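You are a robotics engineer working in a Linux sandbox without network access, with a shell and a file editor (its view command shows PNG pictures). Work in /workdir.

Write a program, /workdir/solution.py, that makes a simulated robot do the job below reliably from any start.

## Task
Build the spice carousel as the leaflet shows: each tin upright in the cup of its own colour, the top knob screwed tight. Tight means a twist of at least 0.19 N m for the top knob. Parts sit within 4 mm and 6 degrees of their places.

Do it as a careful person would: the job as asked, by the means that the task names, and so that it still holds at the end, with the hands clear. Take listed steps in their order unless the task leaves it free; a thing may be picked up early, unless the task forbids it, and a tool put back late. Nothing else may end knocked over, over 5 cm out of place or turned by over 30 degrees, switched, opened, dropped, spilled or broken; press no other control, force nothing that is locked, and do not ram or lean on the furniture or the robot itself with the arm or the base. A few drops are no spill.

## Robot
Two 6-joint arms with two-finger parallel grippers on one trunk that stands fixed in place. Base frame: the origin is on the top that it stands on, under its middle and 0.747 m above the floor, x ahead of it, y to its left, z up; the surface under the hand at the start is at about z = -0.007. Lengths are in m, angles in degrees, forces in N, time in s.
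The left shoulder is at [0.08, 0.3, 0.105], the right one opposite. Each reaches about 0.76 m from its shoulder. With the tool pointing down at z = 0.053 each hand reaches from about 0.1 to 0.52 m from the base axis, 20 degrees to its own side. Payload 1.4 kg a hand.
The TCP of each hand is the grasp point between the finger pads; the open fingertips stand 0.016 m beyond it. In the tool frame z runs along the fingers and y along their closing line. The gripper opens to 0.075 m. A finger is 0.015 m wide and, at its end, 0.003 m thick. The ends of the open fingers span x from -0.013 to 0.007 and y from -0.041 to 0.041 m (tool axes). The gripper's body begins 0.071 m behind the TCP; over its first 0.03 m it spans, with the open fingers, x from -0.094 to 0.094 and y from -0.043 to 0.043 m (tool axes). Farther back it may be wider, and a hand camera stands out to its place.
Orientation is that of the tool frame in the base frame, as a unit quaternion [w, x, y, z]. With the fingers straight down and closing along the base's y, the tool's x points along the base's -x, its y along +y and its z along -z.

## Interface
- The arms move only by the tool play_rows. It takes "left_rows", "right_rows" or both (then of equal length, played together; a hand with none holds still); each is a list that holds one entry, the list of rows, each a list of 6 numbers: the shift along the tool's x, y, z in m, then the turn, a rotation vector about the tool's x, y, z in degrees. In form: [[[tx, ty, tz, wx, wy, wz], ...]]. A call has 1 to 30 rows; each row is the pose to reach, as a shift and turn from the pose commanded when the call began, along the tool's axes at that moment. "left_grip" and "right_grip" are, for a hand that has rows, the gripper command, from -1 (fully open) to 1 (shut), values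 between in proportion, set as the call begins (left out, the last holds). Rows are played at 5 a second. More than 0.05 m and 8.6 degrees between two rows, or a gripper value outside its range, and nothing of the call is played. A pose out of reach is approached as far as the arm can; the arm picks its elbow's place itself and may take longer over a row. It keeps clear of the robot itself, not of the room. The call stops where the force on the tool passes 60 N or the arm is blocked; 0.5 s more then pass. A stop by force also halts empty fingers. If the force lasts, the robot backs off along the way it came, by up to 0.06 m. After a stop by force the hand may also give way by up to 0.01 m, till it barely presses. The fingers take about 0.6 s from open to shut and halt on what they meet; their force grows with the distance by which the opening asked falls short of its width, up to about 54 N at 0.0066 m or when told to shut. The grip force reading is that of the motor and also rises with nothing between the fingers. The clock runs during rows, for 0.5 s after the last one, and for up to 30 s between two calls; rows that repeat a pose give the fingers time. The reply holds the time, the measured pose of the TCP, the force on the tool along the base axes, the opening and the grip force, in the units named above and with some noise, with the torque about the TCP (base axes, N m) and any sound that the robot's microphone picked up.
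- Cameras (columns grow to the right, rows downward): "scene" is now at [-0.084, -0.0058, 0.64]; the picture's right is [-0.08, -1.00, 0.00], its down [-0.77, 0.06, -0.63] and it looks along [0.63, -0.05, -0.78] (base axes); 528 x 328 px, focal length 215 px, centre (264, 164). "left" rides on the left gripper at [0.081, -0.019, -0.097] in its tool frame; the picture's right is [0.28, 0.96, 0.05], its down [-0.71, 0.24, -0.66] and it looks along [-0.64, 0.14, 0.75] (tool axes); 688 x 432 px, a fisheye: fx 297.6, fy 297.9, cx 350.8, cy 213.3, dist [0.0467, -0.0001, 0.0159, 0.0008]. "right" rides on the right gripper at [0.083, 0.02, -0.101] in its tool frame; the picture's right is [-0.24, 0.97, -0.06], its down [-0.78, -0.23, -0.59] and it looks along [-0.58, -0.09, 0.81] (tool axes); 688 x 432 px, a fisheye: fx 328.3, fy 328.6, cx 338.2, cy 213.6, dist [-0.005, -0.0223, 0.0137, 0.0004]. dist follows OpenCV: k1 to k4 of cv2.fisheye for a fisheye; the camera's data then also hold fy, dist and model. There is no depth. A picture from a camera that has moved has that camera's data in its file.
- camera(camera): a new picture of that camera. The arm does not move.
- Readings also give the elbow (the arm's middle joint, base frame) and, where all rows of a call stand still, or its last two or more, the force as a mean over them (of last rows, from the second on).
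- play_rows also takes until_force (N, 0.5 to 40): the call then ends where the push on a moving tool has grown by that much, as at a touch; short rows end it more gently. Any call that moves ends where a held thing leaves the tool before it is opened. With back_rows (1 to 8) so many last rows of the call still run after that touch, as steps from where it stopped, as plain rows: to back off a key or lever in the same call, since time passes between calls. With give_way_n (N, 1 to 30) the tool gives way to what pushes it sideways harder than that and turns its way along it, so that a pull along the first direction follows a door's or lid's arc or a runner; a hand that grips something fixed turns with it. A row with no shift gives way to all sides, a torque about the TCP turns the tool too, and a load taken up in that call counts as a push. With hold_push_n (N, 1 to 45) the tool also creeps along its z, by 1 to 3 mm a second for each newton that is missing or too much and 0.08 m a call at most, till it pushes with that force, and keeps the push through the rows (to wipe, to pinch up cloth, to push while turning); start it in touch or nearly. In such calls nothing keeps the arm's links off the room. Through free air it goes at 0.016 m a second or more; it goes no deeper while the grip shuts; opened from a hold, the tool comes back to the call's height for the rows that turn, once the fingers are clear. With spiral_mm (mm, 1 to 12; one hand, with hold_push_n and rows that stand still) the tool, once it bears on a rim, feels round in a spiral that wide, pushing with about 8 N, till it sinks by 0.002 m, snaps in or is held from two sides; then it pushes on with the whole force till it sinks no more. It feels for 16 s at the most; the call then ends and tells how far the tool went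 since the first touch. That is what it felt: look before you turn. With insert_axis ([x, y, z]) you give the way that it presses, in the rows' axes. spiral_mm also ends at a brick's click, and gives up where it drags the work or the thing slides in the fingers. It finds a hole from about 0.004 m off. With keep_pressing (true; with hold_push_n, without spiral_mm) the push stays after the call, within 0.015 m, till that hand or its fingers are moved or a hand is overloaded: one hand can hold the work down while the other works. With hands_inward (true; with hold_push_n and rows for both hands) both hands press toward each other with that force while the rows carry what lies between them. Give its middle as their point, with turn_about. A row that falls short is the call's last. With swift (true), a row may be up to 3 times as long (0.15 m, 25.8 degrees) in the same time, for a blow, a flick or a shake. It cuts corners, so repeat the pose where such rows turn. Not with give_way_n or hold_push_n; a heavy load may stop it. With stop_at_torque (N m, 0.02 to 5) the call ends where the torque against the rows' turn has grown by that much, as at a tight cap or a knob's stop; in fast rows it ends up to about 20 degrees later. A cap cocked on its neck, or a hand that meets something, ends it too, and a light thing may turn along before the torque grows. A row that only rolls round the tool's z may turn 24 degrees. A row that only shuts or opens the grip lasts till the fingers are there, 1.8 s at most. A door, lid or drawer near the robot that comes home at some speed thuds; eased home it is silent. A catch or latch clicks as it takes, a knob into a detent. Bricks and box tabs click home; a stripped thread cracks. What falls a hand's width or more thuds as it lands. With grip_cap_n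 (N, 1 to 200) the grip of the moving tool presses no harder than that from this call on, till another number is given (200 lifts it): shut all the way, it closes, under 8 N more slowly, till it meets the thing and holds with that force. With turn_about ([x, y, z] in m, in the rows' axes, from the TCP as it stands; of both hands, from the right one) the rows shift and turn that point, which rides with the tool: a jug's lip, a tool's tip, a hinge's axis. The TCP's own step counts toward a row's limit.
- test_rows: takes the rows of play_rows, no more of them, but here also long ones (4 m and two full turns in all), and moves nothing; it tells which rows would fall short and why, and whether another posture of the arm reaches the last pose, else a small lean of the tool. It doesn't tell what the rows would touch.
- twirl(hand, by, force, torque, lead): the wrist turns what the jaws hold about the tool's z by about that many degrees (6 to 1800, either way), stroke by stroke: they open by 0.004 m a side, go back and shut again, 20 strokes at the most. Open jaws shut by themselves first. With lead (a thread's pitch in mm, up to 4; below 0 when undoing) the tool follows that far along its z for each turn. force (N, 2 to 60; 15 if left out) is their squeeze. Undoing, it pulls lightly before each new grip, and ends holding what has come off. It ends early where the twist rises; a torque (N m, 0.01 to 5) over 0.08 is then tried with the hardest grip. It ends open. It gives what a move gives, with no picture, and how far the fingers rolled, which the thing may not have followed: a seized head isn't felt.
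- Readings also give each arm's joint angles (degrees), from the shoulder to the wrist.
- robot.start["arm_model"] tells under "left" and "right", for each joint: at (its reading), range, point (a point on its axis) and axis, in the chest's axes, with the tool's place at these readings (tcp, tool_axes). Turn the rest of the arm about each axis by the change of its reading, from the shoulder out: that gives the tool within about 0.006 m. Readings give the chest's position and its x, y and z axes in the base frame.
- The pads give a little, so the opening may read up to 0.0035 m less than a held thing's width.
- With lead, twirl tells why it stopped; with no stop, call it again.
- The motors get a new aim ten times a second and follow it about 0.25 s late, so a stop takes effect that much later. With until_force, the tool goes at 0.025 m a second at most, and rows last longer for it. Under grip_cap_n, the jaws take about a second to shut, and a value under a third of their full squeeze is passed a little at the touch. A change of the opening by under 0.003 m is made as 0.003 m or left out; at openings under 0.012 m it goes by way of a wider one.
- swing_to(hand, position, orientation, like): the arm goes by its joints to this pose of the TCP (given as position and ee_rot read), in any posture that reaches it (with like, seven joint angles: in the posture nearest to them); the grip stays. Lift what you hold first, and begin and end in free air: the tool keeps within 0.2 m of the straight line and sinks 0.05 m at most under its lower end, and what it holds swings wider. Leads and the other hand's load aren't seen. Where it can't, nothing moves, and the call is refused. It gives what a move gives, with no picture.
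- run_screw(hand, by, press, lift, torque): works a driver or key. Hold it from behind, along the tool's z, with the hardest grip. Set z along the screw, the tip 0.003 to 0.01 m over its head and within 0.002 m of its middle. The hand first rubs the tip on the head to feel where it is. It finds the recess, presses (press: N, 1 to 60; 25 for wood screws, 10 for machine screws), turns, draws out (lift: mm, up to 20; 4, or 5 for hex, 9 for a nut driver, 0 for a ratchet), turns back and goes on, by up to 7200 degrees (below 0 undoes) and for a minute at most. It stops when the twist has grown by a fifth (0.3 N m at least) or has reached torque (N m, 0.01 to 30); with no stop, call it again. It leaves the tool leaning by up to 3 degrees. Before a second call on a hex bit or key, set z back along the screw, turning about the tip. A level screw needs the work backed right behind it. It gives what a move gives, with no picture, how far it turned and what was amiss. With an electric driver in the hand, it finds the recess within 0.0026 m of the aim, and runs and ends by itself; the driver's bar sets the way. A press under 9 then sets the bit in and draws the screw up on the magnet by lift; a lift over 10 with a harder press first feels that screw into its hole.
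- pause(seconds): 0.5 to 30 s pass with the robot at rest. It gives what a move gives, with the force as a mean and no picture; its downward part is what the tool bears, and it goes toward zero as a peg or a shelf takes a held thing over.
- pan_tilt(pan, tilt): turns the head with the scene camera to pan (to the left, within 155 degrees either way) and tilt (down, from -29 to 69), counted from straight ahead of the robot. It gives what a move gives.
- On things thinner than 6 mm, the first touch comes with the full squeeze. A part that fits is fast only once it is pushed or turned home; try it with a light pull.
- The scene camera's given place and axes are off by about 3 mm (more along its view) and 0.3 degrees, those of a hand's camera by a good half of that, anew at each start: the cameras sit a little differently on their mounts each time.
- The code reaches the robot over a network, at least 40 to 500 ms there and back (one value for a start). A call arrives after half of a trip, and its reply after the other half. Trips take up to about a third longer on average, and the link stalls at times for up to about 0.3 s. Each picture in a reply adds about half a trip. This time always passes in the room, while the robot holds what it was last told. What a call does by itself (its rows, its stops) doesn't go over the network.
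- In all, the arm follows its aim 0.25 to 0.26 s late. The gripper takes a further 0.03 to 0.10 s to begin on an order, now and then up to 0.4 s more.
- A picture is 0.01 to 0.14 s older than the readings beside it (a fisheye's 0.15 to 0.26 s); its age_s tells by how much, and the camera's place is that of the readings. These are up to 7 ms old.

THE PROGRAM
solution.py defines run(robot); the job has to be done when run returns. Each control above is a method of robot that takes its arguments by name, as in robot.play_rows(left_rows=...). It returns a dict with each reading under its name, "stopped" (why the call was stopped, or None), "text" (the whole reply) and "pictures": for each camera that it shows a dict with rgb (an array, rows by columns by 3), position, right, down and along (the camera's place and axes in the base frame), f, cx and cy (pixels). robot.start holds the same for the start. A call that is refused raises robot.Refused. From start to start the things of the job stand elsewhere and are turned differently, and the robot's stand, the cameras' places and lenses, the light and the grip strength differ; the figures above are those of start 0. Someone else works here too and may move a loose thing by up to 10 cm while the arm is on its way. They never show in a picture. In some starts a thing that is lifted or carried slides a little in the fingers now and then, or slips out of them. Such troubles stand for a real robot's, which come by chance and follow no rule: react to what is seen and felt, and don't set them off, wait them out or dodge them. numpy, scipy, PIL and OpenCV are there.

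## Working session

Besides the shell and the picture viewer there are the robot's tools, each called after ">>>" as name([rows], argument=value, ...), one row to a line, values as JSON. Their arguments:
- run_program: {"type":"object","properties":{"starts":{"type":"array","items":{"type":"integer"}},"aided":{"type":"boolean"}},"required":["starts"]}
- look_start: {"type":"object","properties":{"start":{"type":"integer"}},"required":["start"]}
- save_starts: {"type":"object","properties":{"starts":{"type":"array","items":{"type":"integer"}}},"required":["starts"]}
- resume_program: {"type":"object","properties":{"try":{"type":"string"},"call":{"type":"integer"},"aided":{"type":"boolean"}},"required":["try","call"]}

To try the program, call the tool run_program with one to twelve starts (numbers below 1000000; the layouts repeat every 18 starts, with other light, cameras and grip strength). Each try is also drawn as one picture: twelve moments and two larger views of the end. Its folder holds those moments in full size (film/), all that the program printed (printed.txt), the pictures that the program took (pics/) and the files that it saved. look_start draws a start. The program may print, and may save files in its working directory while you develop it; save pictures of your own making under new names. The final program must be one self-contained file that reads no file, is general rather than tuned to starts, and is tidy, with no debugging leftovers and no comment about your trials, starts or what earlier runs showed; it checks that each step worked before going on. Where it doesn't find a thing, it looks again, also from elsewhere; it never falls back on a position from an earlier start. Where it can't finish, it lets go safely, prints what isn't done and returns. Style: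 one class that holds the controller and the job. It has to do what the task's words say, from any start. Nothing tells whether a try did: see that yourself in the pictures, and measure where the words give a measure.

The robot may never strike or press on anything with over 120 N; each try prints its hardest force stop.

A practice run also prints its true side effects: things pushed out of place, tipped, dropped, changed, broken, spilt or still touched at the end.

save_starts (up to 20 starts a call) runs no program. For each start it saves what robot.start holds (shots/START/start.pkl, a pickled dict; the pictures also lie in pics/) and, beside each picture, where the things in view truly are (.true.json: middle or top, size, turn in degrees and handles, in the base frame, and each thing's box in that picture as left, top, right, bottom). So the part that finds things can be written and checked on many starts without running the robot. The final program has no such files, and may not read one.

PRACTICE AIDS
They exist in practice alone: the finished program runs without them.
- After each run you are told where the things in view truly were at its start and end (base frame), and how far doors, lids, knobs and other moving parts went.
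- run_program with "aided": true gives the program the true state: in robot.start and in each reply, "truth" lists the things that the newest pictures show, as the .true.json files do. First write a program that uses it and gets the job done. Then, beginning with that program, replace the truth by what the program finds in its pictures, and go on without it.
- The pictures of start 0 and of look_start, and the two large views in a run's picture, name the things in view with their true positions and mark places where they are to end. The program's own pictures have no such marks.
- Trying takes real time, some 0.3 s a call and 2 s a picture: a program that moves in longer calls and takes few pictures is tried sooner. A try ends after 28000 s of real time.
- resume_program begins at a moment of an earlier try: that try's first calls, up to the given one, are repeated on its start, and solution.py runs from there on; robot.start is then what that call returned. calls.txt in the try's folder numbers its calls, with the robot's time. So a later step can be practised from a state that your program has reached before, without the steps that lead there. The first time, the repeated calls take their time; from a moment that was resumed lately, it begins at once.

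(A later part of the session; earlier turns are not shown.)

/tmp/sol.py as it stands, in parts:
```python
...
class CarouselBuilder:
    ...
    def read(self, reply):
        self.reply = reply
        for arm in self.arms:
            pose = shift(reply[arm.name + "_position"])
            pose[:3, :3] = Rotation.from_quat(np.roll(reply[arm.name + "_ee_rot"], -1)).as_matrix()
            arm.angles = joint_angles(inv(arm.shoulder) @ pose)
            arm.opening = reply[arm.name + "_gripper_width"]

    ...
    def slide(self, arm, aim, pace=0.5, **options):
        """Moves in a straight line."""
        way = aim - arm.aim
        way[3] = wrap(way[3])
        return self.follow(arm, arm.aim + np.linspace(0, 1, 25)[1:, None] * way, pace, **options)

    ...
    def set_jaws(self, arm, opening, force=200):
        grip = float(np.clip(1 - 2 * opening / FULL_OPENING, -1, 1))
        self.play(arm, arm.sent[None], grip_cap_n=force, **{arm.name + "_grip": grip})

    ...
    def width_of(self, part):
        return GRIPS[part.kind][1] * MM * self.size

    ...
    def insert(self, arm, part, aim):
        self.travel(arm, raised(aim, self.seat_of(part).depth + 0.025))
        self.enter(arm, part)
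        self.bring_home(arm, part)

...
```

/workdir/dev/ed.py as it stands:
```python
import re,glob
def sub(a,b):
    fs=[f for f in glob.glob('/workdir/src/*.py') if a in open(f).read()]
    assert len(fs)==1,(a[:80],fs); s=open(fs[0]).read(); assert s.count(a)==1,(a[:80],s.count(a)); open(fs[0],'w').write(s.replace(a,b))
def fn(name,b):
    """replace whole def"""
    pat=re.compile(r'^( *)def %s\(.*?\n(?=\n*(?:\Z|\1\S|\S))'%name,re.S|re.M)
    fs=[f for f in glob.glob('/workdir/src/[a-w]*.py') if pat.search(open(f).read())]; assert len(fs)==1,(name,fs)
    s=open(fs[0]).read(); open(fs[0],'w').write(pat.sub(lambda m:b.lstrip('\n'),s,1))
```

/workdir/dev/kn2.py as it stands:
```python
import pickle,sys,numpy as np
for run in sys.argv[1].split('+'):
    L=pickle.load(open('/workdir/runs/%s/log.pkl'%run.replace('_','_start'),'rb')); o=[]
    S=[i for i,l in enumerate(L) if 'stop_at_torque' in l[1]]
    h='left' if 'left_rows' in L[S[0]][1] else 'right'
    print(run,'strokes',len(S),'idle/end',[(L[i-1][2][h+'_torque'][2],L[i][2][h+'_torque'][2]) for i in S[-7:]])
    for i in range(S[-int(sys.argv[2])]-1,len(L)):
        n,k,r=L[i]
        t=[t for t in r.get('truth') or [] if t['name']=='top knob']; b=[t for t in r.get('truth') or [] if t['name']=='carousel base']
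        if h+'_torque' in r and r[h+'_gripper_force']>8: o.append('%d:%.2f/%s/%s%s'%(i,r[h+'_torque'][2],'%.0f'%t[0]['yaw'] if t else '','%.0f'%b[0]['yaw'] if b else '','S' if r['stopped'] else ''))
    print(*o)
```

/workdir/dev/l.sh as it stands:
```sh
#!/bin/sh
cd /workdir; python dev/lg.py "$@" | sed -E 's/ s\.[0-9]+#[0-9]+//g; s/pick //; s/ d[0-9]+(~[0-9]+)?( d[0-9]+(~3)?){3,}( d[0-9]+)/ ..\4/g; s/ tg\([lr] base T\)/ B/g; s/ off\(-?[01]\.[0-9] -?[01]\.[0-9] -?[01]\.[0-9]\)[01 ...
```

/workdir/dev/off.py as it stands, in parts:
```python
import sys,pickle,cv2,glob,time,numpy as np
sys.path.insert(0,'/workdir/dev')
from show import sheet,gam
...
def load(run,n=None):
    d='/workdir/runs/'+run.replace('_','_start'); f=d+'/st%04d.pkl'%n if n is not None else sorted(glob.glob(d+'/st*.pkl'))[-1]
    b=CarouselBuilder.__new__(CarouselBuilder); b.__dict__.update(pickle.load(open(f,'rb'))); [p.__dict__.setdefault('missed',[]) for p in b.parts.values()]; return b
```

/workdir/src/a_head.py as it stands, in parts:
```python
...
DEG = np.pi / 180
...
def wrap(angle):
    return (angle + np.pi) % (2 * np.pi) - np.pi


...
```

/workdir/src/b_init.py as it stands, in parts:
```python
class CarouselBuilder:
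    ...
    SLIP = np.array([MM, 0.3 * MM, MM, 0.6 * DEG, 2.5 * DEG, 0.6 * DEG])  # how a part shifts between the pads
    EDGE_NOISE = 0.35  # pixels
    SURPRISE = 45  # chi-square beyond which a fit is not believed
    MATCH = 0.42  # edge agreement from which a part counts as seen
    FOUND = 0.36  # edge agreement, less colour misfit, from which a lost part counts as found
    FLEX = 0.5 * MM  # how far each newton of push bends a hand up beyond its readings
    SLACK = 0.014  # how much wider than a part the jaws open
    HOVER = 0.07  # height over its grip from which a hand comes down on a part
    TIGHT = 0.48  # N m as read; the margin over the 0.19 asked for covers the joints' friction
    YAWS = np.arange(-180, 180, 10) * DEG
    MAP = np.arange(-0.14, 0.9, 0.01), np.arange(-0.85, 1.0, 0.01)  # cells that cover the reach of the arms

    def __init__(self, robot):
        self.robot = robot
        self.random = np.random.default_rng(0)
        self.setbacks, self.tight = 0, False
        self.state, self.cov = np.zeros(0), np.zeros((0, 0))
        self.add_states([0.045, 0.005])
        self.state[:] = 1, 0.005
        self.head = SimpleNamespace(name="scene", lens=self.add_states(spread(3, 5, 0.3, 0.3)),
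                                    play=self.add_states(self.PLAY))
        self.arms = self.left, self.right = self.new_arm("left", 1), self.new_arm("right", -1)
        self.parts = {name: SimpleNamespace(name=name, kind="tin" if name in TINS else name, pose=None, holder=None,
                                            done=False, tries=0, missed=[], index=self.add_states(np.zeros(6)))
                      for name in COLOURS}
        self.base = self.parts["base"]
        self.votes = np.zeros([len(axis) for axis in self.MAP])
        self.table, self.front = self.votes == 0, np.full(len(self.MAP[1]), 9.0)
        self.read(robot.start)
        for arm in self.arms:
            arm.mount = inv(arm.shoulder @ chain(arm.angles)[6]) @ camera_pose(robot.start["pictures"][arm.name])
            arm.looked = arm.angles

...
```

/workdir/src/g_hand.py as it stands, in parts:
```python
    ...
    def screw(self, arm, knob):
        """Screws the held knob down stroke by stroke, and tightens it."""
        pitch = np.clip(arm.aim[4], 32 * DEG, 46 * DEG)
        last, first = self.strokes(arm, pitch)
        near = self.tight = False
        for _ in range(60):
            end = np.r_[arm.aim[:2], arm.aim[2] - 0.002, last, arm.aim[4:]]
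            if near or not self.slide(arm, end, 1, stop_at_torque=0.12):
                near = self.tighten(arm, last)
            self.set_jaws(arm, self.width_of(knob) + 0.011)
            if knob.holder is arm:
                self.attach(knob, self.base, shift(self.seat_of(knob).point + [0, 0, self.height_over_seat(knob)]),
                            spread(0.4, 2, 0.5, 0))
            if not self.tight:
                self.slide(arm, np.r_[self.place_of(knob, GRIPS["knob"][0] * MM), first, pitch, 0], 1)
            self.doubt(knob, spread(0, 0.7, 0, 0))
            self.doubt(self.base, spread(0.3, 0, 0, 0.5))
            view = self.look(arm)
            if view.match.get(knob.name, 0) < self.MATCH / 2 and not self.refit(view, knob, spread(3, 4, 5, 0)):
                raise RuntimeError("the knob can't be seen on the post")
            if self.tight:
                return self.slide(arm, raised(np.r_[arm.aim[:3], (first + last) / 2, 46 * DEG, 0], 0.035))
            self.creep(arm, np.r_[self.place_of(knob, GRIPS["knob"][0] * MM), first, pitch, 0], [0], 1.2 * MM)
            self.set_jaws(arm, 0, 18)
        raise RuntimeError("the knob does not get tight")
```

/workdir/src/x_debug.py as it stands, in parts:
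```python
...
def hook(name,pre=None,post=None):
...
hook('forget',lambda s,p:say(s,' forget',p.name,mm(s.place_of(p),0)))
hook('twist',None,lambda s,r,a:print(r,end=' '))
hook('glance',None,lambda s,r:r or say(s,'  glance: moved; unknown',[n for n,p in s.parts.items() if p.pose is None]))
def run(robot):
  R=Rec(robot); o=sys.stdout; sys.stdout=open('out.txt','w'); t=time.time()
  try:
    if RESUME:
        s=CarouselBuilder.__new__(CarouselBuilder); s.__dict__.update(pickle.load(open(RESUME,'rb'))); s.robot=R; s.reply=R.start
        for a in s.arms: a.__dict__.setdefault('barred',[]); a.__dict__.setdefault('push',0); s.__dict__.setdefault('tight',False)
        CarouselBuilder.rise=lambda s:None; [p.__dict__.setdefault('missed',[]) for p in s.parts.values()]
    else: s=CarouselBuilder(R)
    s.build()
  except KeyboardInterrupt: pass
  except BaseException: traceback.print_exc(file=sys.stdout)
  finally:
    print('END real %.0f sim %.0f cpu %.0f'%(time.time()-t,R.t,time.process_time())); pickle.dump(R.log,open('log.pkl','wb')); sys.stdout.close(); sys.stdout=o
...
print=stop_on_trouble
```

```bash
cd /workdir; for r in 56 57 59 61 63 69 71 55; do echo "== $r"; grep -E "Trying|HEARD|built|Not done|Error|END" runs/036_start$r/out.txt | cut -c1-110; dev/l.sh 036_$r | grep -E "^[0-9]+ . knob" | tail -1 | sed -E 's/<[0-9]+ [-0-9. ]+!![^>]*>/S/g; s/<[0-9]+ review.*//; s/^[^|]*//' | cut -c1-420; done
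```

```text
== 56
Trying again: no hand can reach the ball race
Trying again: no hand can reach the ball race
Trying again: the hand can't get to the ball race
Trying again: the hand can't get to the ball race
Trying again: a pose was out of reach
Trying again: the hand can't get to the ball race
Trying again: the hand can't get to the ball race
Trying again: the hand can't get to the ball race
Trying again: the hand can't get to the ball race
Trying again: a pose was out of reach
The carousel is built.
END real 2362 sim 1617 cpu 46
| 723 (-30 38) B c3(1)t2 d-0 d-0 B c4(3 -2)t1 d-0 d0 B c8(0)t0 d0 d4 d5 <754 !! STOP stopped in row 7 (left hand): the torque grew by the amount asked; the commanded pose is now the measured one> T[0.11 0.14 0.13 0.13 0.15 0.19 0.17 0.18 0.18 0.2 0.25 0.17 0.21 0.17 0.25 0.33 0.38 0.42 0.39 0.4 0.42 0.53 ] 
== 57
The carousel is built.
END real 2997 sim 1743 cpu 39
| 604 (-20 38) c3(1 1)t1 d-0 d0 c2(3 -1)t1 d-0 d0 B c3(-1 1)t4 d3 d3 d11 <628 !! STOP stopped in row 6 (left hand): the torque grew by the amount asked; the commanded pose is now the measured one> T[0.15 0.15 0.11 0.15 0.17 0.18 0.18 0.15 0.16 0.19 0.18 0.19 0.16 0.18 0.28 0.34 0.31 0.42 0.35 0.35 0.48 0.37 0.39 0.36 0.35 0.28 0.29 0.31 0.27 0.33 0.28 0.3 0.32 0.33 0.37 0.37 0.49 ] 
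== 59
The carousel is built.
END real 1991 sim 1337 cpu 36
| 548 (70 38) B c5(-1 -1)t1 d5 d5 d7 <561 !! STOP stopped in row 5 (right hand): the torque grew by the amount asked; the commanded pose is now the measured one> T[0.08 0.11 0.11 0.11 0.13 0.17 0.1 0.16 0.15 0.22 0.21 0.14 0.17 0.43 0.65 ] 
== 61
The carousel is built.
END real 2598 sim 1680 cpu 41
| 605 (-50 38) c7(0)t1 d4 d4 d8 <620 !! STOP stopped in row 9 (left hand): the torque grew by the amount asked; the commanded pose is now the measured one> T[0.12 0.13 0.15 0.18 0.12 0.22 0.19 0.16 0.2 0.19 0.18 0.24 0.16 0.24 0.21 0.28 0.25 0.32 0.31 0.37 0.41 0.33 0.42 0.53 ] 
== 63
Trying again: stopped in row 6 (left hand): the held thing left the tool; the commanded pose is now the measur
Trying again: the large turntable is not in the hand
The carousel is built.
END real 2364 sim 1626 cpu 46
| 619 (-10 38) c4(1)t1 d3 d3 d8 <631 !! STOP stopped in row 13 (left hand): the torque grew by the amount asked; the commanded pose is now the measured one> T[0.14 0.18 0.07 0.09 0.21 0.07 0.11 0.13 0.11 0.11 0.14 0.15 0.1 0.12 0.08 0.43 0.49 ] 
== 69
!! HEARD thud
Trying again: stopped in row 13 (left hand): the held thing left the tool; the commanded pose is now the measu
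Trying again: the paprika is not in the hand
The carousel is built.
END real 2482 sim 1437 cpu 49
| 586 (20 38) c3(-1)t0 d4 d5 d10 <597 !! STOP stopped in row 9 (left hand): the torque grew by the amount asked; the commanded pose is now the measured one> T[0.14 0.17 0.17 0.19 0.18 0.16 0.2 0.22 0.24 0.2 0.2 0.29 0.25 0.16 0.16 0.17 0.21 0.27 0.29 0.22 0.33 0.22 0.25 0.22 0.21 0.19 0.38 0.34 0.42 0.38 0.45 0.46 0.48 0.47 0.45 0.47 0.42 0.42 0.36 0.38 ] 
== 71
The carousel is built.
END real 2872 sim 1616 cpu 42
| 657 (-80 38) B c5(0 1)t0 d3 d3 d3 <670 !! STOP stopped in row 13 (left hand): the torque grew by the amount asked; the commanded pose is now the measured one> T[0.09 0.13 0.23 0.09 0.1 0.12 0.05 0.4 0.38 0.56 ] 
== 55
Trying again: stopped in row 8 (right hand): the held thing left the tool; the commanded pose is now the measu
Trying again: the turmeric is not in the hand
Trying again: the oregano catches on its way down
The carousel is built.
END real 2944 sim 1802 cpu 46
| 670 (-30 38) B c3(0 1)t4 d4 d4 d5 <681 !! STOP stopped in row 8 (left hand): the torque grew by the amount asked; the commanded pose is now the measured one> <681 0.17 0.13 0.16 0.13 0.17 0.17 0.17 0.17 0.16 0.21 0.27 0.24 0.2 0.18 0.15 0.24 0.2 0.25 0.35 0.36 0.37 0.33 0.3 0.31 0.33 0.33 0.28 0.3 0.15 0.09 0.17> T[0.14 0.07 0.21 0.21 0.23 0.31 0.42 0.38 0.35 0.31 0.39 0.35 0.35 0.34 0.32 0.34 0.32 0.28 0.31 0.35 0
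```

```bash
cd /workdir && sed -i "s/o.append('%d:%.2f\/%s\/%s%s'%(i,/o.append('%.2f\/%s\/%s%s'%(/" dev/kn2.py && python dev/kn2.py 036_57+036_69+036_55+036_56+036_61+036_63 1 | sed -E 's/idle.*//; s/0\././g'; grep -h "grip.*force" runs/036_start5[5679]/calls.txt | head -2; python - <<'E'
import pickle
for r in (55,56,57,59,61,63,69,71):
    L=pickle.load(open('/workdir/runs/036_start%d/log.pkl'%r,'rb'))
    i=max(i for i,l in enumerate(L) if l[1].get('grip_cap_n')==45); h='left' if 'left_rows' in L[i][1] else 'right'
    j=min(k for k in range(i+1,len(L)) if h+'_grip' in L[k][1])
    print(r,[L[k][2][h+'_gripper_force'] for k in (i,i+2,j-2)],[L[k][2][h+'_gripper_width'] for k in (i,i+2,j-2)],[L[k][2][h+'_position'][2] for k in (i,i+2,j-2)],L[j-2][2][h+'_ft_force'],L[j-2][2][h+'_torque'],max(l[2].get(h+'_gripper_force',0) for l in L))
E
```

```text
036_57 strokes 23 
-.04/131/-31 -.14/105/-31S -.02/105/-31 -.07/105/-31 .15/105/-31 .15/104/-31 .11/103/-31 .15/102/-31 .17/101/-31 .18/100/-31 .18/99/-31 .15/97/-31 .16/97/-31 .19/95/-31 .18/94/-31 .19/93/-31 .16/91/-31 .18/90/-31 .28/90/-31 .34/90/-31 .31/90/-31 .42/90/-31 .35/90/-31 .35/90/-31 .48/90/-31 .37/90/-31 .39/90/-31 .36/90/-31 .35/90/-31 .28/90/-32 .29/90/-32 .31/90/-32 .27/90/-32 .33/90/-32 .28/90/-32 .30/90/-32 .32/90/-32 .33/90/-32 .37/90/-32 .37/90/-32 .49/89/-32 .36/89/-32
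036_69 strokes 27 
.01/105/-81 -.23/55/-81S .02/55/-81 -.03/55/-81 .14/55/-81 .17/53/-81 .17/53/-81 .19/51/-81 .18/51/-81 .16/49/-81 .20/48/-81 .22/47/-81 .24/46/-81 .20/45/-81 .20/44/-81 .29/43/-81 .25/43/-81 .16/43/-81 .16/43/-81 .17/43/-81 .21/43/-81 .27/43/-81 .29/43/-81 .22/43/-81 .33/43/-81 .22/43/-81 .25/43/-81 .22/43/-81 .16/43/-81 .02/43/-81 .02/43/-81 .21/43/-81 .19/43/-81 .38/43/-81 .34/43/-81 .42/43/-81 .38/43/-81 .45/43/-81 .46/43/-81 .48/43/-81 .47/43/-81 .45/43/-81 .47/43/-81 .42/43/-81 .42/43/-81 .36/43/-81 .38/43/-81 .36/43/-81
036_55 strokes 26 
-.03/-48/-94 -.17/-47/-94S -.03/-47/-94 -.02/-47/-94 .14/-47/-94 .07/-48/-94 .21/-49/-94 .21/-49/-94 .23/-49/-94 .31/-49/-94 .42/-49/-94 .38/-49/-94 .35/-49/-94 .31/-49/-94 .39/-49/-94 .35/-49/-94 .35/-49/-94 .34/-49/-94 .32/-49/-94 .34/-49/-94 .32/-49/-94 .28/-49/-94 .31/-49/-94 .35/-49/-94 .34/-49/-94 .42/-49/-94 .31/-49/-94 .30/-49/-94 .29/-49/-94 .29/-49/-94 .33/-49/-94 .32/-49/-94 .33/-49/-94 .33/-49/-94 .36/-49/-94 .32/-49/-94 .35/-49/-94
036_56 strokes 19 
-.01/127/-78 -.14/101/-78S .00/101/-78 -.02/101/-78 .11/101/-78 .14/100/-78 .13/99/-78 .13/98/-78 .15/97/-78 .19/96/-78 .17/94/-78 .18/93/-78 .18/92/-78 .20/91/-78 .25/90/-78 .17/89/-78 .21/88/-78 .17/86/-78 .25/85/-78 .33/85/-78 .38/85/-78 .42/85/-78 .39/85/-78 .40/85/-78 .42/85/-78 .53/85/-78 .32/85/-78
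036_61 strokes 27 
-.01/-11/4 -.18/-50/4S -.02/-50/4 .01/-50/4 .12/-51/4 .13/-51/4 .15/-53/4 .18/-54/4 .12/-55/4 .22/-56/4 .19/-57/4 .16/-58/4 .20/-59/4 .19/-60/4 .18/-61/4 .24/-62/4 .16/-63/4 .24/-64/4 .21/-65/4 .28/-67/4 .25/-67/4 .32/-68/4 .31/-69/4 .37/-69/3 .41/-69/3 .33/-69/3 .42/-69/3 .53/-69/3 .38/-69/3
036_63 strokes 29 
-.02/-39/-93 -.08/-115/-93S -.02/-115/-93 .02/-115/-93 .14/-115/-93 .18/-117/-93 .07/-118/-93 .09/-119/-93 .21/-120/-93 .07/-120/-93 -.02/-120/-93 -.04/-120/-93 .07/-121/-93 .11/-121/-93 .13/-123/-93 .11/-124/-93 .11/-125/-93 .14/-126/-93 .15/-127/-93 .10/-128/-93 .12/-129/-93 .08/-130/-93 .43/-131/-93 .49/-131/-93 .48/-131/-93
55 [38.6, 38.6, 39.3] [0.0357, 0.0357, 0.0357] [0.2255, 0.2241, 0.2217] [-0.6, -1.0, 8.5] [-0.03, -0.11, 0.32] 46.4
56 [42.1, 42.2, 43.0] [0.0345, 0.0345, 0.0348] [0.2225, 0.2207, 0.2204] [0.1, -1.9, 9.5] [-0.13, 0.03, 0.53] 55.6
57 [41.6, 41.9, 41.2] [0.0324, 0.0324, 0.0324] [0.2108, 0.2077, 0.2085] [-0.2, -3.5, 6.0] [-0.09, 0.01, 0.49] 54.7
59 [45.5, 45.4, 45.1] [0.0342, 0.0342, 0.0342] [0.2259, 0.2234, 0.2232] [1.5, -0.8, 8.3] [0.14, 0.37, 0.65] 46.4
61 [40.9, 41.1, 41.5] [0.0363, 0.0363, 0.0363] [0.2498, 0.2462, 0.245] [-1.2, -2.3, 9.7] [-0.04, -0.14, 0.53] 52.5
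63 [43.5, 44.0, 43.3] [0.0363, 0.0363, 0.0362] [0.2375, 0.2362, 0.2364] [-0.9, -2.8, 11.4] [0.32, -0.01, 0.49] 55.6
69 [42.2, 41.4, 41.7] [0.0334, 0.0334, 0.0334] [0.2188, 0.217, 0.2154] [0.5, -1.1, 8.0] [-0.05, -0.1, 0.38] 55.7
71 [44.4, 45.0, 44.2] [0.0353, 0.0353, 0.0353] [0.2281, 0.2251, 0.2248] [-3.1, -3.2, 8.4] [0.0, -0.26, 0.56] 51.5
```

```bash
cd /workdir && python - <<'E'
import sys; sys.path.insert(0,'/workdir/dev')
from ed import *
fn('twist','''
    def twist(self, arm, step):
        """Turns a hand clockwise by a small step (degrees). Gives the twist that is then read."""
        self.slide(arm, arm.aim - [0, 0, 0, step * DEG, 0, 0])
        return self.reply[arm.name + "_torque"][2]

    @property
    def tight(self):
        """Whether the knob has borne twice the twist asked for, or that twist in many of the noisy readings."""
        return max(self.twists) > 2 * self.TIGHT or sum(twist > self.TIGHT for twist in self.twists) > 20
''')
fn('tighten','''
    def tighten(self, arm, knob, last):
        """Turns on by small steps until the knob is tight, runs free or the stroke ends. Tells if it ran free.

        Steps with open jaws first show the joints' own friction. A push keeps the base from turning along.
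        """
        self.set_jaws(arm, self.width_of(knob) + 0.008)
        friction = np.mean([self.twist(arm, 1) for _ in range(8)][2:])
        self.set_jaws(arm, 0)
        steps, arm.push = 0, 6
        try:
            while wrap(arm.aim[3] - last) > 0 and not self.tight:
                self.twists.append(self.twist(arm, 0.6 if self.twists[-1] > 0.15 else 1.2) - friction)
                steps += 1
                if steps > 25 and np.mean(self.twists[-8:]) < 0.001 * steps:
                    return True
        finally:
            arm.push = 0
            self.slide(arm, arm.aim)
        return False
''')
sub('''            if near or not self.slide(arm, end, 1, stop_at_torque=0.12):
                near = self.tighten(arm, last)
''','''            free = free and self.slide(arm, end, 1, stop_at_torque=0.12)
            if not free and wrap(arm.aim[3] - last) > min(25 * DEG, (first - last) / 2):
                free = self.tighten(arm, knob, last)
''')
sub('near = self.tight = False','free, self.twists = True, [0]')
sub('self.setbacks, self.tight = 0, False','self.setbacks, self.twists = 0, [0]')
sub('''TIGHT = 0.48  # N m as read; the margin over the 0.19 asked for covers the joints' friction''','TIGHT = 0.19  # N m')
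sub("s.__dict__.setdefault('tight',False)","s.__dict__.setdefault('twists',[0])")
sub("hook('twist',None,lambda s,r,a:","hook('twist',None,lambda s,r,a,x:")
E
dev/l.sh 036_56 0 190 | cut -c1-420; dev/l.sh 036_55 | grep -A1 "catches" | cut -c1-700;  dev/l.sh 036_57 0 200| cut -c1-700
```

```text
=== 036_56 inspR tg(r paprika T) inspR inspR inspL tg(l paprika T) inspL inspL <43 no hand can reach the ball race> <43 no hand can reach the ball race>
43 L ball race (139 358 13)(24 -46) <48 the hand can't get to the ball race>
58 L ball race (139 358 13)(31 -46) <63 the hand can't get to the ball race>
73 L ball race (139 358 13)(-26 -46) <78 a pose was out of reach>
88 L ball race (139 358 13)(29 -46) <93 the hand can't get to the ball race>
103 L ball race (139 358 13)(33 -46) <108 the hand can't get to the ball race>
118 L ball race (139 358 13)(32 -46) <123 the hand can't get to the ball race>
133 L ball race (139 359 13)(30 -46) <138 the hand can't get to the ball race>
148 L ball race (139 359 13)(-28 -46) <153 a pose was out of reach>
162 L ball race (139 359 13)(39 -38) <173 set_down left ball race> c2(-125 206)t2 inspL inspL
301 R oregano (491 -52 43)(30 22) | 314 (120 22) c4(-2.8 1)t3 d8 d9~3 d9~6 d11~6 d11~6 d11~6 d11~6 d11~6 d11~6 d11~0 <333 the oregano catches on its way down> | 335 (120 24) tg(r large T) c7(0.1 -0.9)t2 d5 d11 ok
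352 L garlic (202 352 43)(50 12) | 369 (-30 12) c9(-1.1 -0.2)t1 d5 d12 ok
=== 036_57 inspR tg(r paprika T) inspR inspR inspL tg(l paprika T) inspL inspL inspL inspL
51 L ball race (355 4 13)(-100 38) | 64 (-10 38) c6(0)t0 d7 d10~3 d16~6 d23~9 d34~9 d39~12 d44~15 d51~18 d66 d62 <88 lean (223 168 142)(20 55) (0.0)> d63 d63~3 d65~6 d67~9 d69~12 d73~15 d78~18 d85~21 d92~21 d98~21 d105~21 d113~21 d120~21 d125~21 d132~21 d138~21 d145~21 d151~21 d157~21 d162~21 d166~21 d173~21 d179~21 d181~21 d180~21 d180~21 d180~21 d180~21 d180~21 d180~21 d180~21 d180~21 d180 B ok
126 L large (270 432 25)(90 46) | 137 (-70 46) c5(1)t1 .. d51 <157 lean (222 169 163)(-90 58) (0.0)> .. d163 tg(l base F) tg(l base F) ok
175 R paprika (528 -205 43)(50 46) | 189 (30 46) c5(1.2 -0.5)t1 d8
```

```bash
cd /workdir && wc -l src/*.py && cat src/a_head.py src/a_shapes.py src/b_init.py
```

```text
  223 src/a_head.py
  169 src/a_shapes.py
   53 src/b_init.py
  138 src/c_motion.py
  250 src/d_track.py
  170 src/e_find.py
  157 src/f_plan.py
  373 src/g_hand.py
  169 src/h_job.py
   88 src/x_debug.py
 1790 total
"""Builds the spice carousel.

One Kalman filter holds the places of all parts, their common size and the errors of arms and
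cameras. Every picture updates it by fitting the parts' outlines. All poses are 4 x 4 matrices in
the robot's base axes with z = 0 on the table. An "aim" is a pose of a hand, given as
(x, y, z, yaw, pitch, bank) of the point between its pads; pitch leans the fingers outward.
"""
import re
from types import SimpleNamespace

import cv2
import numpy as np
from numpy.linalg import inv, norm
from scipy import ndimage
from scipy.linalg import block_diag
from scipy.optimize import linear_sum_assignment
from scipy.spatial.transform import Rotation

MM = 0.001
DEG = np.pi / 180


def shift(offset):
    offset = np.asarray(offset, float)
    pose = np.tile(np.eye(4), offset.shape[:-1] + (1, 1))
    pose[..., :3, 3] = offset
    return pose


def turn(axis, angle):
    pose = np.tile(np.eye(4), np.shape(angle) + (1, 1))
    i, j = (axis + 1) % 3, (axis + 2) % 3
    pose[..., i, i] = pose[..., j, j] = np.cos(angle)
    pose[..., j, i] = np.sin(angle)
    pose[..., i, j] = -np.sin(angle)
    return pose


def nudge(step):
    """The pose of a shift and a rotation vector."""
    pose = shift(step[..., :3])
    pose[..., :3, :3] = Rotation.from_rotvec(step[..., 3:]).as_matrix()
    return pose


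def step_of(pose):
    return np.concatenate([pose[..., :3, 3], Rotation.from_matrix(pose[..., :3, :3]).as_rotvec()], -1)


def moved(pose, points):
    return points @ np.swapaxes(pose[..., :3, :3], -1, -2) + pose[..., None, :3, 3]


def adjoint(pose):
    """Takes a small step in the axes of a pose to the same step in the outer axes."""
    axes = pose[:3, :3]
    return np.block([[axes, np.cross(pose[:3, 3], axes.T).T], [np.zeros((3, 3)), axes]])


def wrap(angle):
    return (angle + np.pi) % (2 * np.pi) - np.pi


def ring(count):
    angle = np.arange(count) * 2 * np.pi / count
    return np.c_[np.cos(angle), np.sin(angle), np.zeros(count)]


def grid(*axes):
    return np.stack(np.meshgrid(*axes, indexing="ij"), -1).reshape(-1, len(axes))


def rounded(corners):
    """A path through five corners, which it cuts a little."""
    path = np.stack([np.interp(np.arange(-2, 51) / 12, range(5), column) for column in corners.T], 1)
    return ndimage.uniform_filter1d(path, 5, axis=0, mode="nearest")


def spread(across, along, tilt, spin):
    """Standard deviations of a pose, from mm and degrees."""
    return np.array([across * MM, across * MM, along * MM, tilt * DEG, tilt * DEG, spin * DEG])


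def raised(aim, height):
    """An aim so much higher. Fingers that lean inward straighten on the way, which the wrist needs."""
    aim = aim + np.multiply.outer(height, [0, 0, 1, 0, 0, 0])
    aim[..., 4] *= np.exp(-4.0 * (aim[..., 4] < 0) * height)
    return aim


# ---------------------------------------------------------------- the robot

SHOULDER = np.array([0.06, 0.3, 0.105])
LINKS = [((0, 0, 0), 2), ((0.02, 0, 0), 1), ((0, 0, 0.264), 1), ((0.245, 0, 0.06), 1),
         ((0.074, 0, 0), 2), ((0, 0, 0), 0)]
TOOL = turn(1, 90 * DEG) @ shift([0.044, 0, 0.1663])
PAD = shift([0, 0, 0.008])
FULL_OPENING = 0.075
STIFFNESS = np.array([80, 80, 80, 10, 10, 10])  # of the joints, in N m per radian


def chain(angles):
    """Poses of the six joints and of the tool, from the shoulder."""
    poses = [np.eye(4)]
    for k, (offset, axis) in enumerate(LINKS):
        poses.append(poses[-1] @ shift(offset) @ turn(axis, angles[..., k]))
    return poses[1:] + [poses[-1] @ TOOL]


def joint_angles(tool):
    """Inverse of chain; NaN where the pose is out of reach."""
    wrist = tool @ inv(TOOL)
    x, y, z = np.moveaxis(wrist[..., :3, 3], -1, 0)
    swing = np.arctan2(y, x)
    axes = turn(2, -swing) @ wrist
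    dip = np.arctan2(-axes[..., 2, 0], axes[..., 0, 0])
    out, up = np.hypot(x, y) - 0.02 - 0.074 * np.cos(dip), z + 0.074 * np.sin(dip)
    span, upper, fore = np.hypot(out, up), 0.264, np.hypot(0.245, 0.06)
    with np.errstate(invalid="ignore"):
        lean = np.arctan2(out, up) - np.arccos((upper ** 2 + span ** 2 - fore ** 2) / (2 * upper * span))
    elbow = np.arctan2(0.06, 0.245) - np.arctan2(up - upper * np.cos(lean), out - upper * np.sin(lean)) - lean
    return np.stack([swing, lean, elbow, dip - lean - elbow, np.arcsin(np.clip(axes[..., 1, 0], -1, 1)),
                     np.arctan2(-axes[..., 1, 2], axes[..., 1, 1])], -1)


def tool_pose(aim):
    return (shift(aim[..., :3]) @ turn(2, aim[..., 3]) @ turn(0, aim[..., 5])
            @ turn(1, np.pi - aim[..., 4]) @ inv(PAD))


def aim_of(tool):
    closing = tool[:3, 1]
    yaw, bank = np.arctan2(-closing[0], closing[1]), np.arcsin(closing[2])
    ahead = (turn(0, -bank) @ turn(2, -yaw) @ tool)[:3, 2]
    return np.r_[(tool @ PAD)[:3, 3], yaw, np.arctan2(ahead[0], -ahead[2]), bank]


def holding(grip, point, yaw):
    """The aims with these yaws that hold a part upright on a point. A grip is an aim in the part's frame."""
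    aims = np.tile(grip, np.shape(yaw) + (1,))
    aims[..., :3], aims[..., 3] = point + turn(2, yaw - grip[3])[..., :3, :3] @ grip[:3], yaw
    return aims


def hand_balls(opening, camera):
    """Balls (x, y, z, radius) that fill fingers, gripper body and camera, in the tool frame."""
    balls = []
    for z in (14.5, 10, 5, -1, -8, -16, -25, -35, -46, -59):
        radius = min(1.5 + 0.16 * (14.5 - z), 12)
        far = np.interp(z, (-55, -40, 16), (-94, -55, -6))
        for x in np.linspace(far + radius, 7 - radius, 5):
            balls += [(x, side * (opening / 2 / MM + radius), z, radius) for side in (-1, 1)]
    balls += [(x, y, -87, 17) for x in (-78, -56, -34, -12) for y in (-28, 0, 28)]
    balls += [(-88, y, -77, 8) for y in range(-24, 25, 12)]
    balls += [(-44, 0, z, 35) for z in (-120, -150, -180)]
    x, y, z = camera / MM
    balls += [(x * share, y * share, -121, 9) for share in (0, 0.2, 0.4, 0.6, 0.8)]
    return np.array(balls + [(x + 9, y, z - 11, 21)]) * MM


FINGER_BALLS = slice(100)
UPPER_ARM = np.array([(0, 0, z, radius) for z, radius in (
    (0, 47), (60, 42), (90, 36), (120, 36), (160, 36), (200, 36), (264, 56))]) * MM
FOREARM = np.array([(0.04, 0, 0.04, 0.055)] + [(x, 0, 0.06, 0.04) for x in np.linspace(0.08, 0.245, 5)])
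WRIST = np.array([(0.005, 0, 0, 0.052), (0.074, 0, 0.01, 0.04), (0.03, 0, 0.05, 0.04), (0.074, 0, 0.07, 0.045)])
MAST = np.array([(-0.27 * z, 0, z, 0.04) for z in np.arange(0, 0.6, 0.04)])
# What the robot keeps its hands off: the mast, and the plates under the shoulders.
BODY = np.vstack([MAST[:10], (0, 0, 0, 0.06)] + [(0.06, y, 0.025, 0.047) for y in (-0.372, -0.228, 0.228, 0.372)])
# Foot of the mast, shoulders and their plates as upright cylinders (x, y, radius, height).
STAND = [(0, 0, 0.055, 0.1)] + [
    (0.06, side * y, radius, height) for side in (-1, 1)
    for y, radius, height in ((0.23, 0.05, 0.025), (0.3, 0.044, 0.11), (0.37, 0.05, 0.025))]

# ---------------------------------------------------------------- the parts

# Colours of the parts, in a picture where the table has the brightness GROUND.
GROUND = 90
COLOURS = {
    "paprika": (186, 66, 51), "turmeric": (207, 178, 56), "oregano": (71, 134, 61), "cinnamon": (122, 80, 48),
    "poppy": (59, 99, 163), "garlic": (211, 209, 201), "cumin": (225, 127, 49), "sumac": (104, 59, 133),
    "pepper": (39, 39, 34), "ginger": (214, 132, 151), "base": (38, 38, 35), "ball race": (152, 150, 136),
    "large turntable": (145, 110, 45), "small turntable": (145, 110, 45), "spacer": (105, 79, 54),
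    "collar": (159, 134, 68), "knob": (87, 63, 39)}
# Each turntable's cups, anticlockwise from above, and the radius they stand on.
CUPS = {"large turntable": (("paprika", "turmeric", "oregano", "cinnamon", "poppy", "garlic"), 75),
        "small turntable": (("cumin", "sumac", "pepper", "ginger"), 51)}
DISC, CUP_HEIGHT = 6, 11.7
TINS = CUPS["large turntable"][0] + CUPS["small turntable"][0]


def cup_places(turntable):
    names, radius = CUPS[turntable]
    return dict(zip(names, ring(len(names)) * radius + [0, 0, DISC]))


def turntable_solids(name, radius, height):
    return [((0, 0), [(radius, 0), (radius, DISC)]), ((0, 0), [(14, DISC), (14, height), (5.3, height)])] + [
        (place[:2], [(25.55, DISC), (25.55, DISC + CUP_HEIGHT)]) for place in cup_places(name).values()]


# Each kind of part as turned solids: (axis, profile of (radius, height)), in mm at the nominal size.
SOLIDS = {
    "base": [((0, 0), [(74.7, 0), (74.7, 12), (68, 13), (30, 17)]), ((0, 0), [(4.9, 18), (4.9, 192.5)]),
             ((0, 0), [(3.6, 192.5), (3.6, 204.5)])],
    "ball race": [((0, 0), [(23.8, 0), (23.8, 11.8), (5.2, 11.8)])],
    "large turntable": turntable_solids("large turntable", 103.8, 36),
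    "spacer": [((0, 0), [(14.8, 0), (14.8, 55.6), (5.2, 55.6)])],
    "small turntable": turntable_solids("small turntable", 79.8, 56),
    "collar": [((0, 0), [(11.85, 0), (11.85, 11.7), (5.3, 11.7)])],
    "knob": [((0, 0), [(11.8, 0), (11.8, 12)]),
             ((0, 0), [(11.8, 12.5), (17.8, 17), (17.8, 28), (15.6, 31.8), (9, 33.3)])],
    "tin": [((0, 0), [(21.7, 0), (21.7, 33.6), (21.7, 54.5)])]}
# The parts that go on the post, and how high their feet come to lie (mm).
STACK = {"ball race": 18, "large turntable": 30, "spacer": 66, "small turntable": 122, "collar": 178, "knob": 192.5}
# The leaflet's order. Tins go in by opposite pairs, which keeps their turntable level.
ORDER = ("ball race", "large turntable", "paprika", "cinnamon", "turmeric", "poppy", "oregano", "garlic",
         "spacer", "small turntable", "cumin", "pepper", "sumac", "ginger", "collar", "knob")
# How each kind is held: height of the pads and width there (mm), squeeze (N), pitches to place it with (degrees).
GRIPS = {
    "ball race": (13, 48, 50, (44, 38, 32)), "large turntable": (25, 28, 50, (46, 40, 34)),
    "spacer": (46, 30, 45, (46, 52, 42)), "small turntable": (42, 28, 50, (42, 48, 37)),
    "collar": (12.5, 24, 40, (34, 40, 29)), "knob": (25, 35, 30, (38, 44, 33)),
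    "tin": (43, 43.4, 25, (12, 0, 22, 30, 38, 46))}


def edge_model(solids):
    """Points on all rims (place, tangent, normals of both faces) and on all flanks of these solids."""
    rims, flanks = [], []
    for axis, profile in solids:
        profile = np.array(profile, float)
        faces = np.diff(np.vstack([(0, profile[0, 1]), profile, (0, profile[-1, 1])]), axis=0)
        normals = faces[:, ::-1] * [1, -1] / norm(faces, axis=1)[:, None]
        for k, (radius, z) in enumerate(profile):
            bend = normals[k] @ normals[k + 1]
            for out in ring(int(np.clip(1.7 * radius, 16, 64))):
                rims.append([*(out * radius + [*axis, z]) * MM, -out[1], out[0], 0, not 0.3 < bend < 0.9999,
                             *out[:2] * normals[k, 0], normals[k, 1], *out[:2] * normals[k + 1, 0], normals[k + 1, 1]])
            if k and profile[k - 1, 0] == radius:
                heights = np.linspace(profile[k - 1, 1], z, min(int(faces[k, 1] / 3), 30) + 1)[1:-1]
                flanks += [(*axis, height, side * radius) for height in heights for side in (-1, 1)]
    return np.array(rims), np.array(flanks) * MM


def cylinders(solids, inner):
    """The cylinders (x, y, radius, foot, top) inside or around these solids."""
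    result = []
    for axis, profile in solids:
        widest = max(radius for radius, _ in profile)
        heights = [z for radius, z in profile if radius == widest or not inner]
        result.append((*axis, widest, min(heights), max(heights)))
    return np.array(result) * MM


def shape_of(solids):
    rims, flanks = edge_model(solids)
    hull = cylinders(solids, False)
    shell = np.vstack([ring(int(r / 0.002) + 3) * r + [x, y, z] for x, y, radius, foot, top in hull
                       for r in np.arange(radius, 0, -0.018) for z in (foot, top)])
    return SimpleNamespace(rims=rims, flanks=flanks, core=cylinders(solids, True), hull=hull, shell=shell,
                           radius=hull[:, 2].max(), height=hull[:, 4].max())


SHAPES = {kind: shape_of(solids) for kind, solids in SOLIDS.items()}
ROUND_SHAPES = {kind: shape_of(solids[:2]) for kind, solids in SOLIDS.items()}


def stances(shape, size):
    """The poses in which a part can rest on the origin: upright, upside down, or lying any way round."""
    middle = shift([0, 0, -shape.height * size / 2])
    lying = shift([0, 0, shape.radius * size]) @ turn(2, np.arange(0, 360, 12) * DEG) @ turn(1, 90 * DEG) @ middle
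    return [np.eye(4), inv(middle) @ turn(1, np.pi) @ middle, *lying]


def colour_patch(shape, eye, upright):
    """Points of a part that show its colour to an eye: on its top, or else high on its flank."""
    top = shape.core[shape.core[:, 2].argmax(), 4]
    if upright:
        return ring(12) * 0.68 * shape.radius + [0, 0, top]
    return moved(turn(2, np.arctan2(eye[1], eye[0])), ring(12)[:, ::-1] * 0.12 * top + [shape.radius, 0, 0.82 * top])


def behind(eye, points, solids, slack):
    """Which points these cylinders, grown by the slack, hide from the eye."""
    ray = (points - eye)[:, None]
    start = eye[:2] - solids[:, :2]
    a, b = (ray[..., :2] ** 2).sum(-1) + 1e-12, (ray[..., :2] * start).sum(-1)
    half = np.sqrt(np.maximum(b ** 2 - a * ((start ** 2).sum(-1) - (solids[:, 2] + slack) ** 2), 0))
    ends = [(z - eye[2]) / (ray[..., 2] + 1e-12) for z in (solids[:, 3] - slack, solids[:, 4] + slack)]
    enter = np.maximum(np.maximum((-b - half) / a, np.minimum(*ends)), 0)
    leave = np.minimum(np.minimum((-b + half) / a, np.maximum(*ends)), 1)
    return (enter < leave).any(1)


def outline(shape, eye):
    """Points and tangents of the edges that a part shows to an eye, in the part's own frame."""
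    rims, flanks = shape.rims, shape.flanks
    sight = eye - rims[:, :3]
    sight /= norm(sight, axis=1)[:, None]
    lower, upper = (sight * rims[:, 7:10]).sum(1), (sight * rims[:, 10:13]).sum(1)
    rims = rims[(lower * upper < 0) | (rims[:, 6] > 0) & (lower > 0.15) & (upper > 0.15)]
    sight = eye[:2] - flanks[:, :2]
    radius = abs(flanks[:, 3])
    angle = (np.arctan2(sight[:, 1], sight[:, 0])
             + np.sign(flanks[:, 3]) * np.arccos(np.minimum(radius / norm(sight, axis=1), 1)))
    sides = flanks[:, :3] + radius[:, None] * np.c_[np.cos(angle), np.sin(angle), 0 * angle]
    sides = sides[norm(sight, axis=1) > radius + 0.15 * abs(eye[2])]
    points = np.vstack([rims[:, :3], sides])
    tangents = np.vstack([rims[:, 3:6], np.tile([0, 0, 1], (len(sides), 1))])
    seen = ~behind(eye, points, shape.core, -0.5 * MM)
    return points[seen], tangents[seen]


# ---------------------------------------------------------------- pictures


def camera_pose(picture):
    pose = shift(picture["position"])
    pose[:3, :3] = Rotation.from_matrix(np.c_[picture["right"], picture["down"], picture["along"]]).as_matrix()
    return pose


def pixels(view, points):
    picture = view.picture
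    local = (points - view.pose[:3, 3]) @ view.pose[:3, :3]
    if "dist" in picture:
        off = np.hypot(local[..., 0], local[..., 1]) + 1e-12
        angle = np.arctan2(off, local[..., 2])
        scale = angle * np.polyval([*picture["dist"][::-1], 1], np.minimum(angle ** 2, 2)) / off
    else:
        scale = 1 / np.maximum(local[..., 2], 1e-3)
    focal = picture["f"], picture.get("fy", picture["f"])
    return local[..., :2] * scale[..., None] * focal + (picture["cx"] - 0.5, picture["cy"] - 0.5)


def pixels_and_normals(view, points, tangents):
    at = pixels(view, points)
    along = pixels(view, points + 0.1 * MM * tangents) - at
    return at, along[..., ::-1] * [1, -1] / (norm(along, axis=-1, keepdims=True) + 1e-12)


def sample(image, at):
    """Values of an image at these pixels, zero outside."""
    flat = at.reshape(-1, 2).astype(np.float32)
    rows = np.pad(flat, ((0, 512 - len(flat) % 512), (0, 0))).reshape(-1, 512, 2)
    values = cv2.remap(image, rows, None, cv2.INTER_LINEAR)
    return values.reshape((-1,) + image.shape[2:])[:len(flat)].reshape(at.shape[:-1] + image.shape[2:])


def grain_of(rgb):
    """The direction of the edge at each pixel, as a doubled angle, of length 0 (none) to 1 (clear)."""
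    image = cv2.GaussianBlur(np.log(rgb + 30), (0, 0), 0.7)
    dx, dy = cv2.Scharr(image, -1, 1, 0) / 32, cv2.Scharr(image, -1, 0, 1) / 32
    strength = (dx ** 2 + dy ** 2).sum(2)
    floor = 5 * np.median(strength) + 0.015 ** 2
    return np.dstack([(dx ** 2 - dy ** 2).sum(2), 2 * (dx * dy).sum(2)]) / (strength + floor)[..., None]


def agreement(grain, at, normals):
    """1 where the picture has an edge with this normal, about 0 in clutter or on plain ground."""
    found = sample(grain, at)
    nx, ny = normals[..., 0], normals[..., 1]
    return found[..., 0] * (nx ** 2 - ny ** 2) + found[..., 1] * 2 * nx * ny


def nearest_edges(view, at, normals, reach):
    """How far along each normal the picture's edge lies, and how much it can be trusted."""
    offsets = np.arange(-reach - 1.5, reach + 1.6, 0.5)
    line = at[:, None] + offsets[:, None] * normals[:, None]
    aside = normals[:, None, ::-1] * [1, -1]
    values = sum(sample(view.rgb, line + k * aside) for k in (-1, 0, 1)) / 3
    contrast, offsets = norm(values[:, 4:] - values[:, :-4], axis=2), offsets[3:-3]
    before, middle, after = contrast[:, :-2], contrast[:, 1:-1], contrast[:, 2:]
    peaks = middle * (middle >= before) * (middle > after)
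    best = np.arange(len(at)), (np.sqrt(peaks) * np.exp(-(offsets / reach) ** 2)).argmax(1)
    bulge = np.maximum(2 * middle[best] - before[best] - after[best], 1e-6)
    offset = offsets[best[1]] + np.clip(0.25 * (after[best] - before[best]) / bulge, -0.25, 0.25)
    trust = np.maximum(agreement(view.grain, at + offset[:, None] * normals, normals), 0) ** 2
    return offset, trust * peaks[best] / (peaks[best] + 15)


def tint(rgb, ground):
    """Two coordinates of hue and saturation, and the brightness against the table's."""
    rgb = np.asarray(rgb) + 6.0
    red, green, blue = np.moveaxis(rgb / rgb.sum(-1, keepdims=True), -1, 0)
    return np.stack([red - green, (red + green - 2 * blue) / 3 ** 0.5, np.log(rgb.mean(-1) / (ground + 6))], -1)


def colour_misfit(view, rgb, name):
    """How many standard deviations these colours lie from the colour of a part."""
    wanted = tint(COLOURS[name], GROUND)
    error = (tint(rgb, view.ground.mean()) - wanted) @ turn(2, np.arctan2(wanted[1], wanted[0]))[:3, :3]
    return norm(error / (norm(wanted[:2]) * np.array([0.28, 0.07, 0]) + [0.04, 0.035, 0.25]), axis=-1)


class CarouselBuilder:
    SIZE, LIFT = 0, 1  # in the state: the parts' common size; the height of the base frame over the table
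    PLAY = spread(0.5, 0.5, 0.15, 0.2)  # what the model of an arm's errors leaves over
    SLIP = np.array([MM, 0.3 * MM, MM, 0.6 * DEG, 2.5 * DEG, 0.6 * DEG])  # how a part shifts between the pads
    EDGE_NOISE = 0.35  # pixels
    SURPRISE = 45  # chi-square beyond which a fit is not believed
    MATCH = 0.42  # edge agreement from which a part counts as seen
    FOUND = 0.36  # edge agreement, less colour misfit, from which a lost part counts as found
    FLEX = 0.5 * MM  # how far each newton of push bends a hand up beyond its readings
    SLACK = 0.014  # how much wider than a part the jaws open
    HOVER = 0.07  # height over its grip from which a hand comes down on a part
    TIGHT = 0.19  # N m
    YAWS = np.arange(-180, 180, 10) * DEG
    MAP = np.arange(-0.14, 0.9, 0.01), np.arange(-0.85, 1.0, 0.01)  # cells that cover the reach of the arms

    def __init__(self, robot):
        self.robot = robot
        self.random = np.random.default_rng(0)
        self.setbacks, self.twists = 0, [0]
        self.state, self.cov = np.zeros(0), np.zeros((0, 0))
        self.add_states([0.045, 0.005])
        self.state[:] = 1, 0.005
        self.head = SimpleNamespace(name="scene", lens=self.add_states(spread(3, 5, 0.3, 0.3)),
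                                    play=self.add_states(self.PLAY))
        self.arms = self.left, self.right = self.new_arm("left", 1), self.new_arm("right", -1)
        self.parts = {name: SimpleNamespace(name=name, kind="tin" if name in TINS else name, pose=None, holder=None,
                                            done=False, tries=0, missed=[], index=self.add_states(np.zeros(6)))
                      for name in COLOURS}
        self.base = self.parts["base"]
        self.votes = np.zeros([len(axis) for axis in self.MAP])
        self.table, self.front = self.votes == 0, np.full(len(self.MAP[1]), 9.0)
        self.read(robot.start)
        for arm in self.arms:
            arm.mount = inv(arm.shoulder @ chain(arm.angles)[6]) @ camera_pose(robot.start["pictures"][arm.name])
            arm.looked = arm.angles

    def add_states(self, deviations):
        index = slice(len(self.state), len(self.state) + len(deviations))
        self.state = np.pad(self.state, (0, len(deviations)))
        self.cov = np.pad(self.cov, (0, len(deviations)))
        self.cov[index, index] = np.diag(np.square(deviations))
        return index

    def new_arm(self, name, side):
        errors = [[1, 1, 1.2, 1.5, 1.5, 2.5], [0.3, 0.4, 0.5, 0.7, 0.8, 0.5], [0, 0.05, 0.08, 0.3, 0, 0]]
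        return SimpleNamespace(
            name=name, side=side, aligned=False, parked=False, post_seen_at=np.zeros(3), barred=[],
            shoulder=shift(SHOULDER * [1, side, 1]),
            limits=np.array([[-145, -88, -66, -88, -88, -118], [145, 118, 85, 88, 88, 118]]) * DEG,
            root=self.add_states(spread(3, 3, 0.9, 0)), errors=self.add_states(np.ravel(errors) * DEG),
            lens=self.add_states(spread(1.5, 2, 0.2, 0.2)), play=self.add_states(self.PLAY))
```

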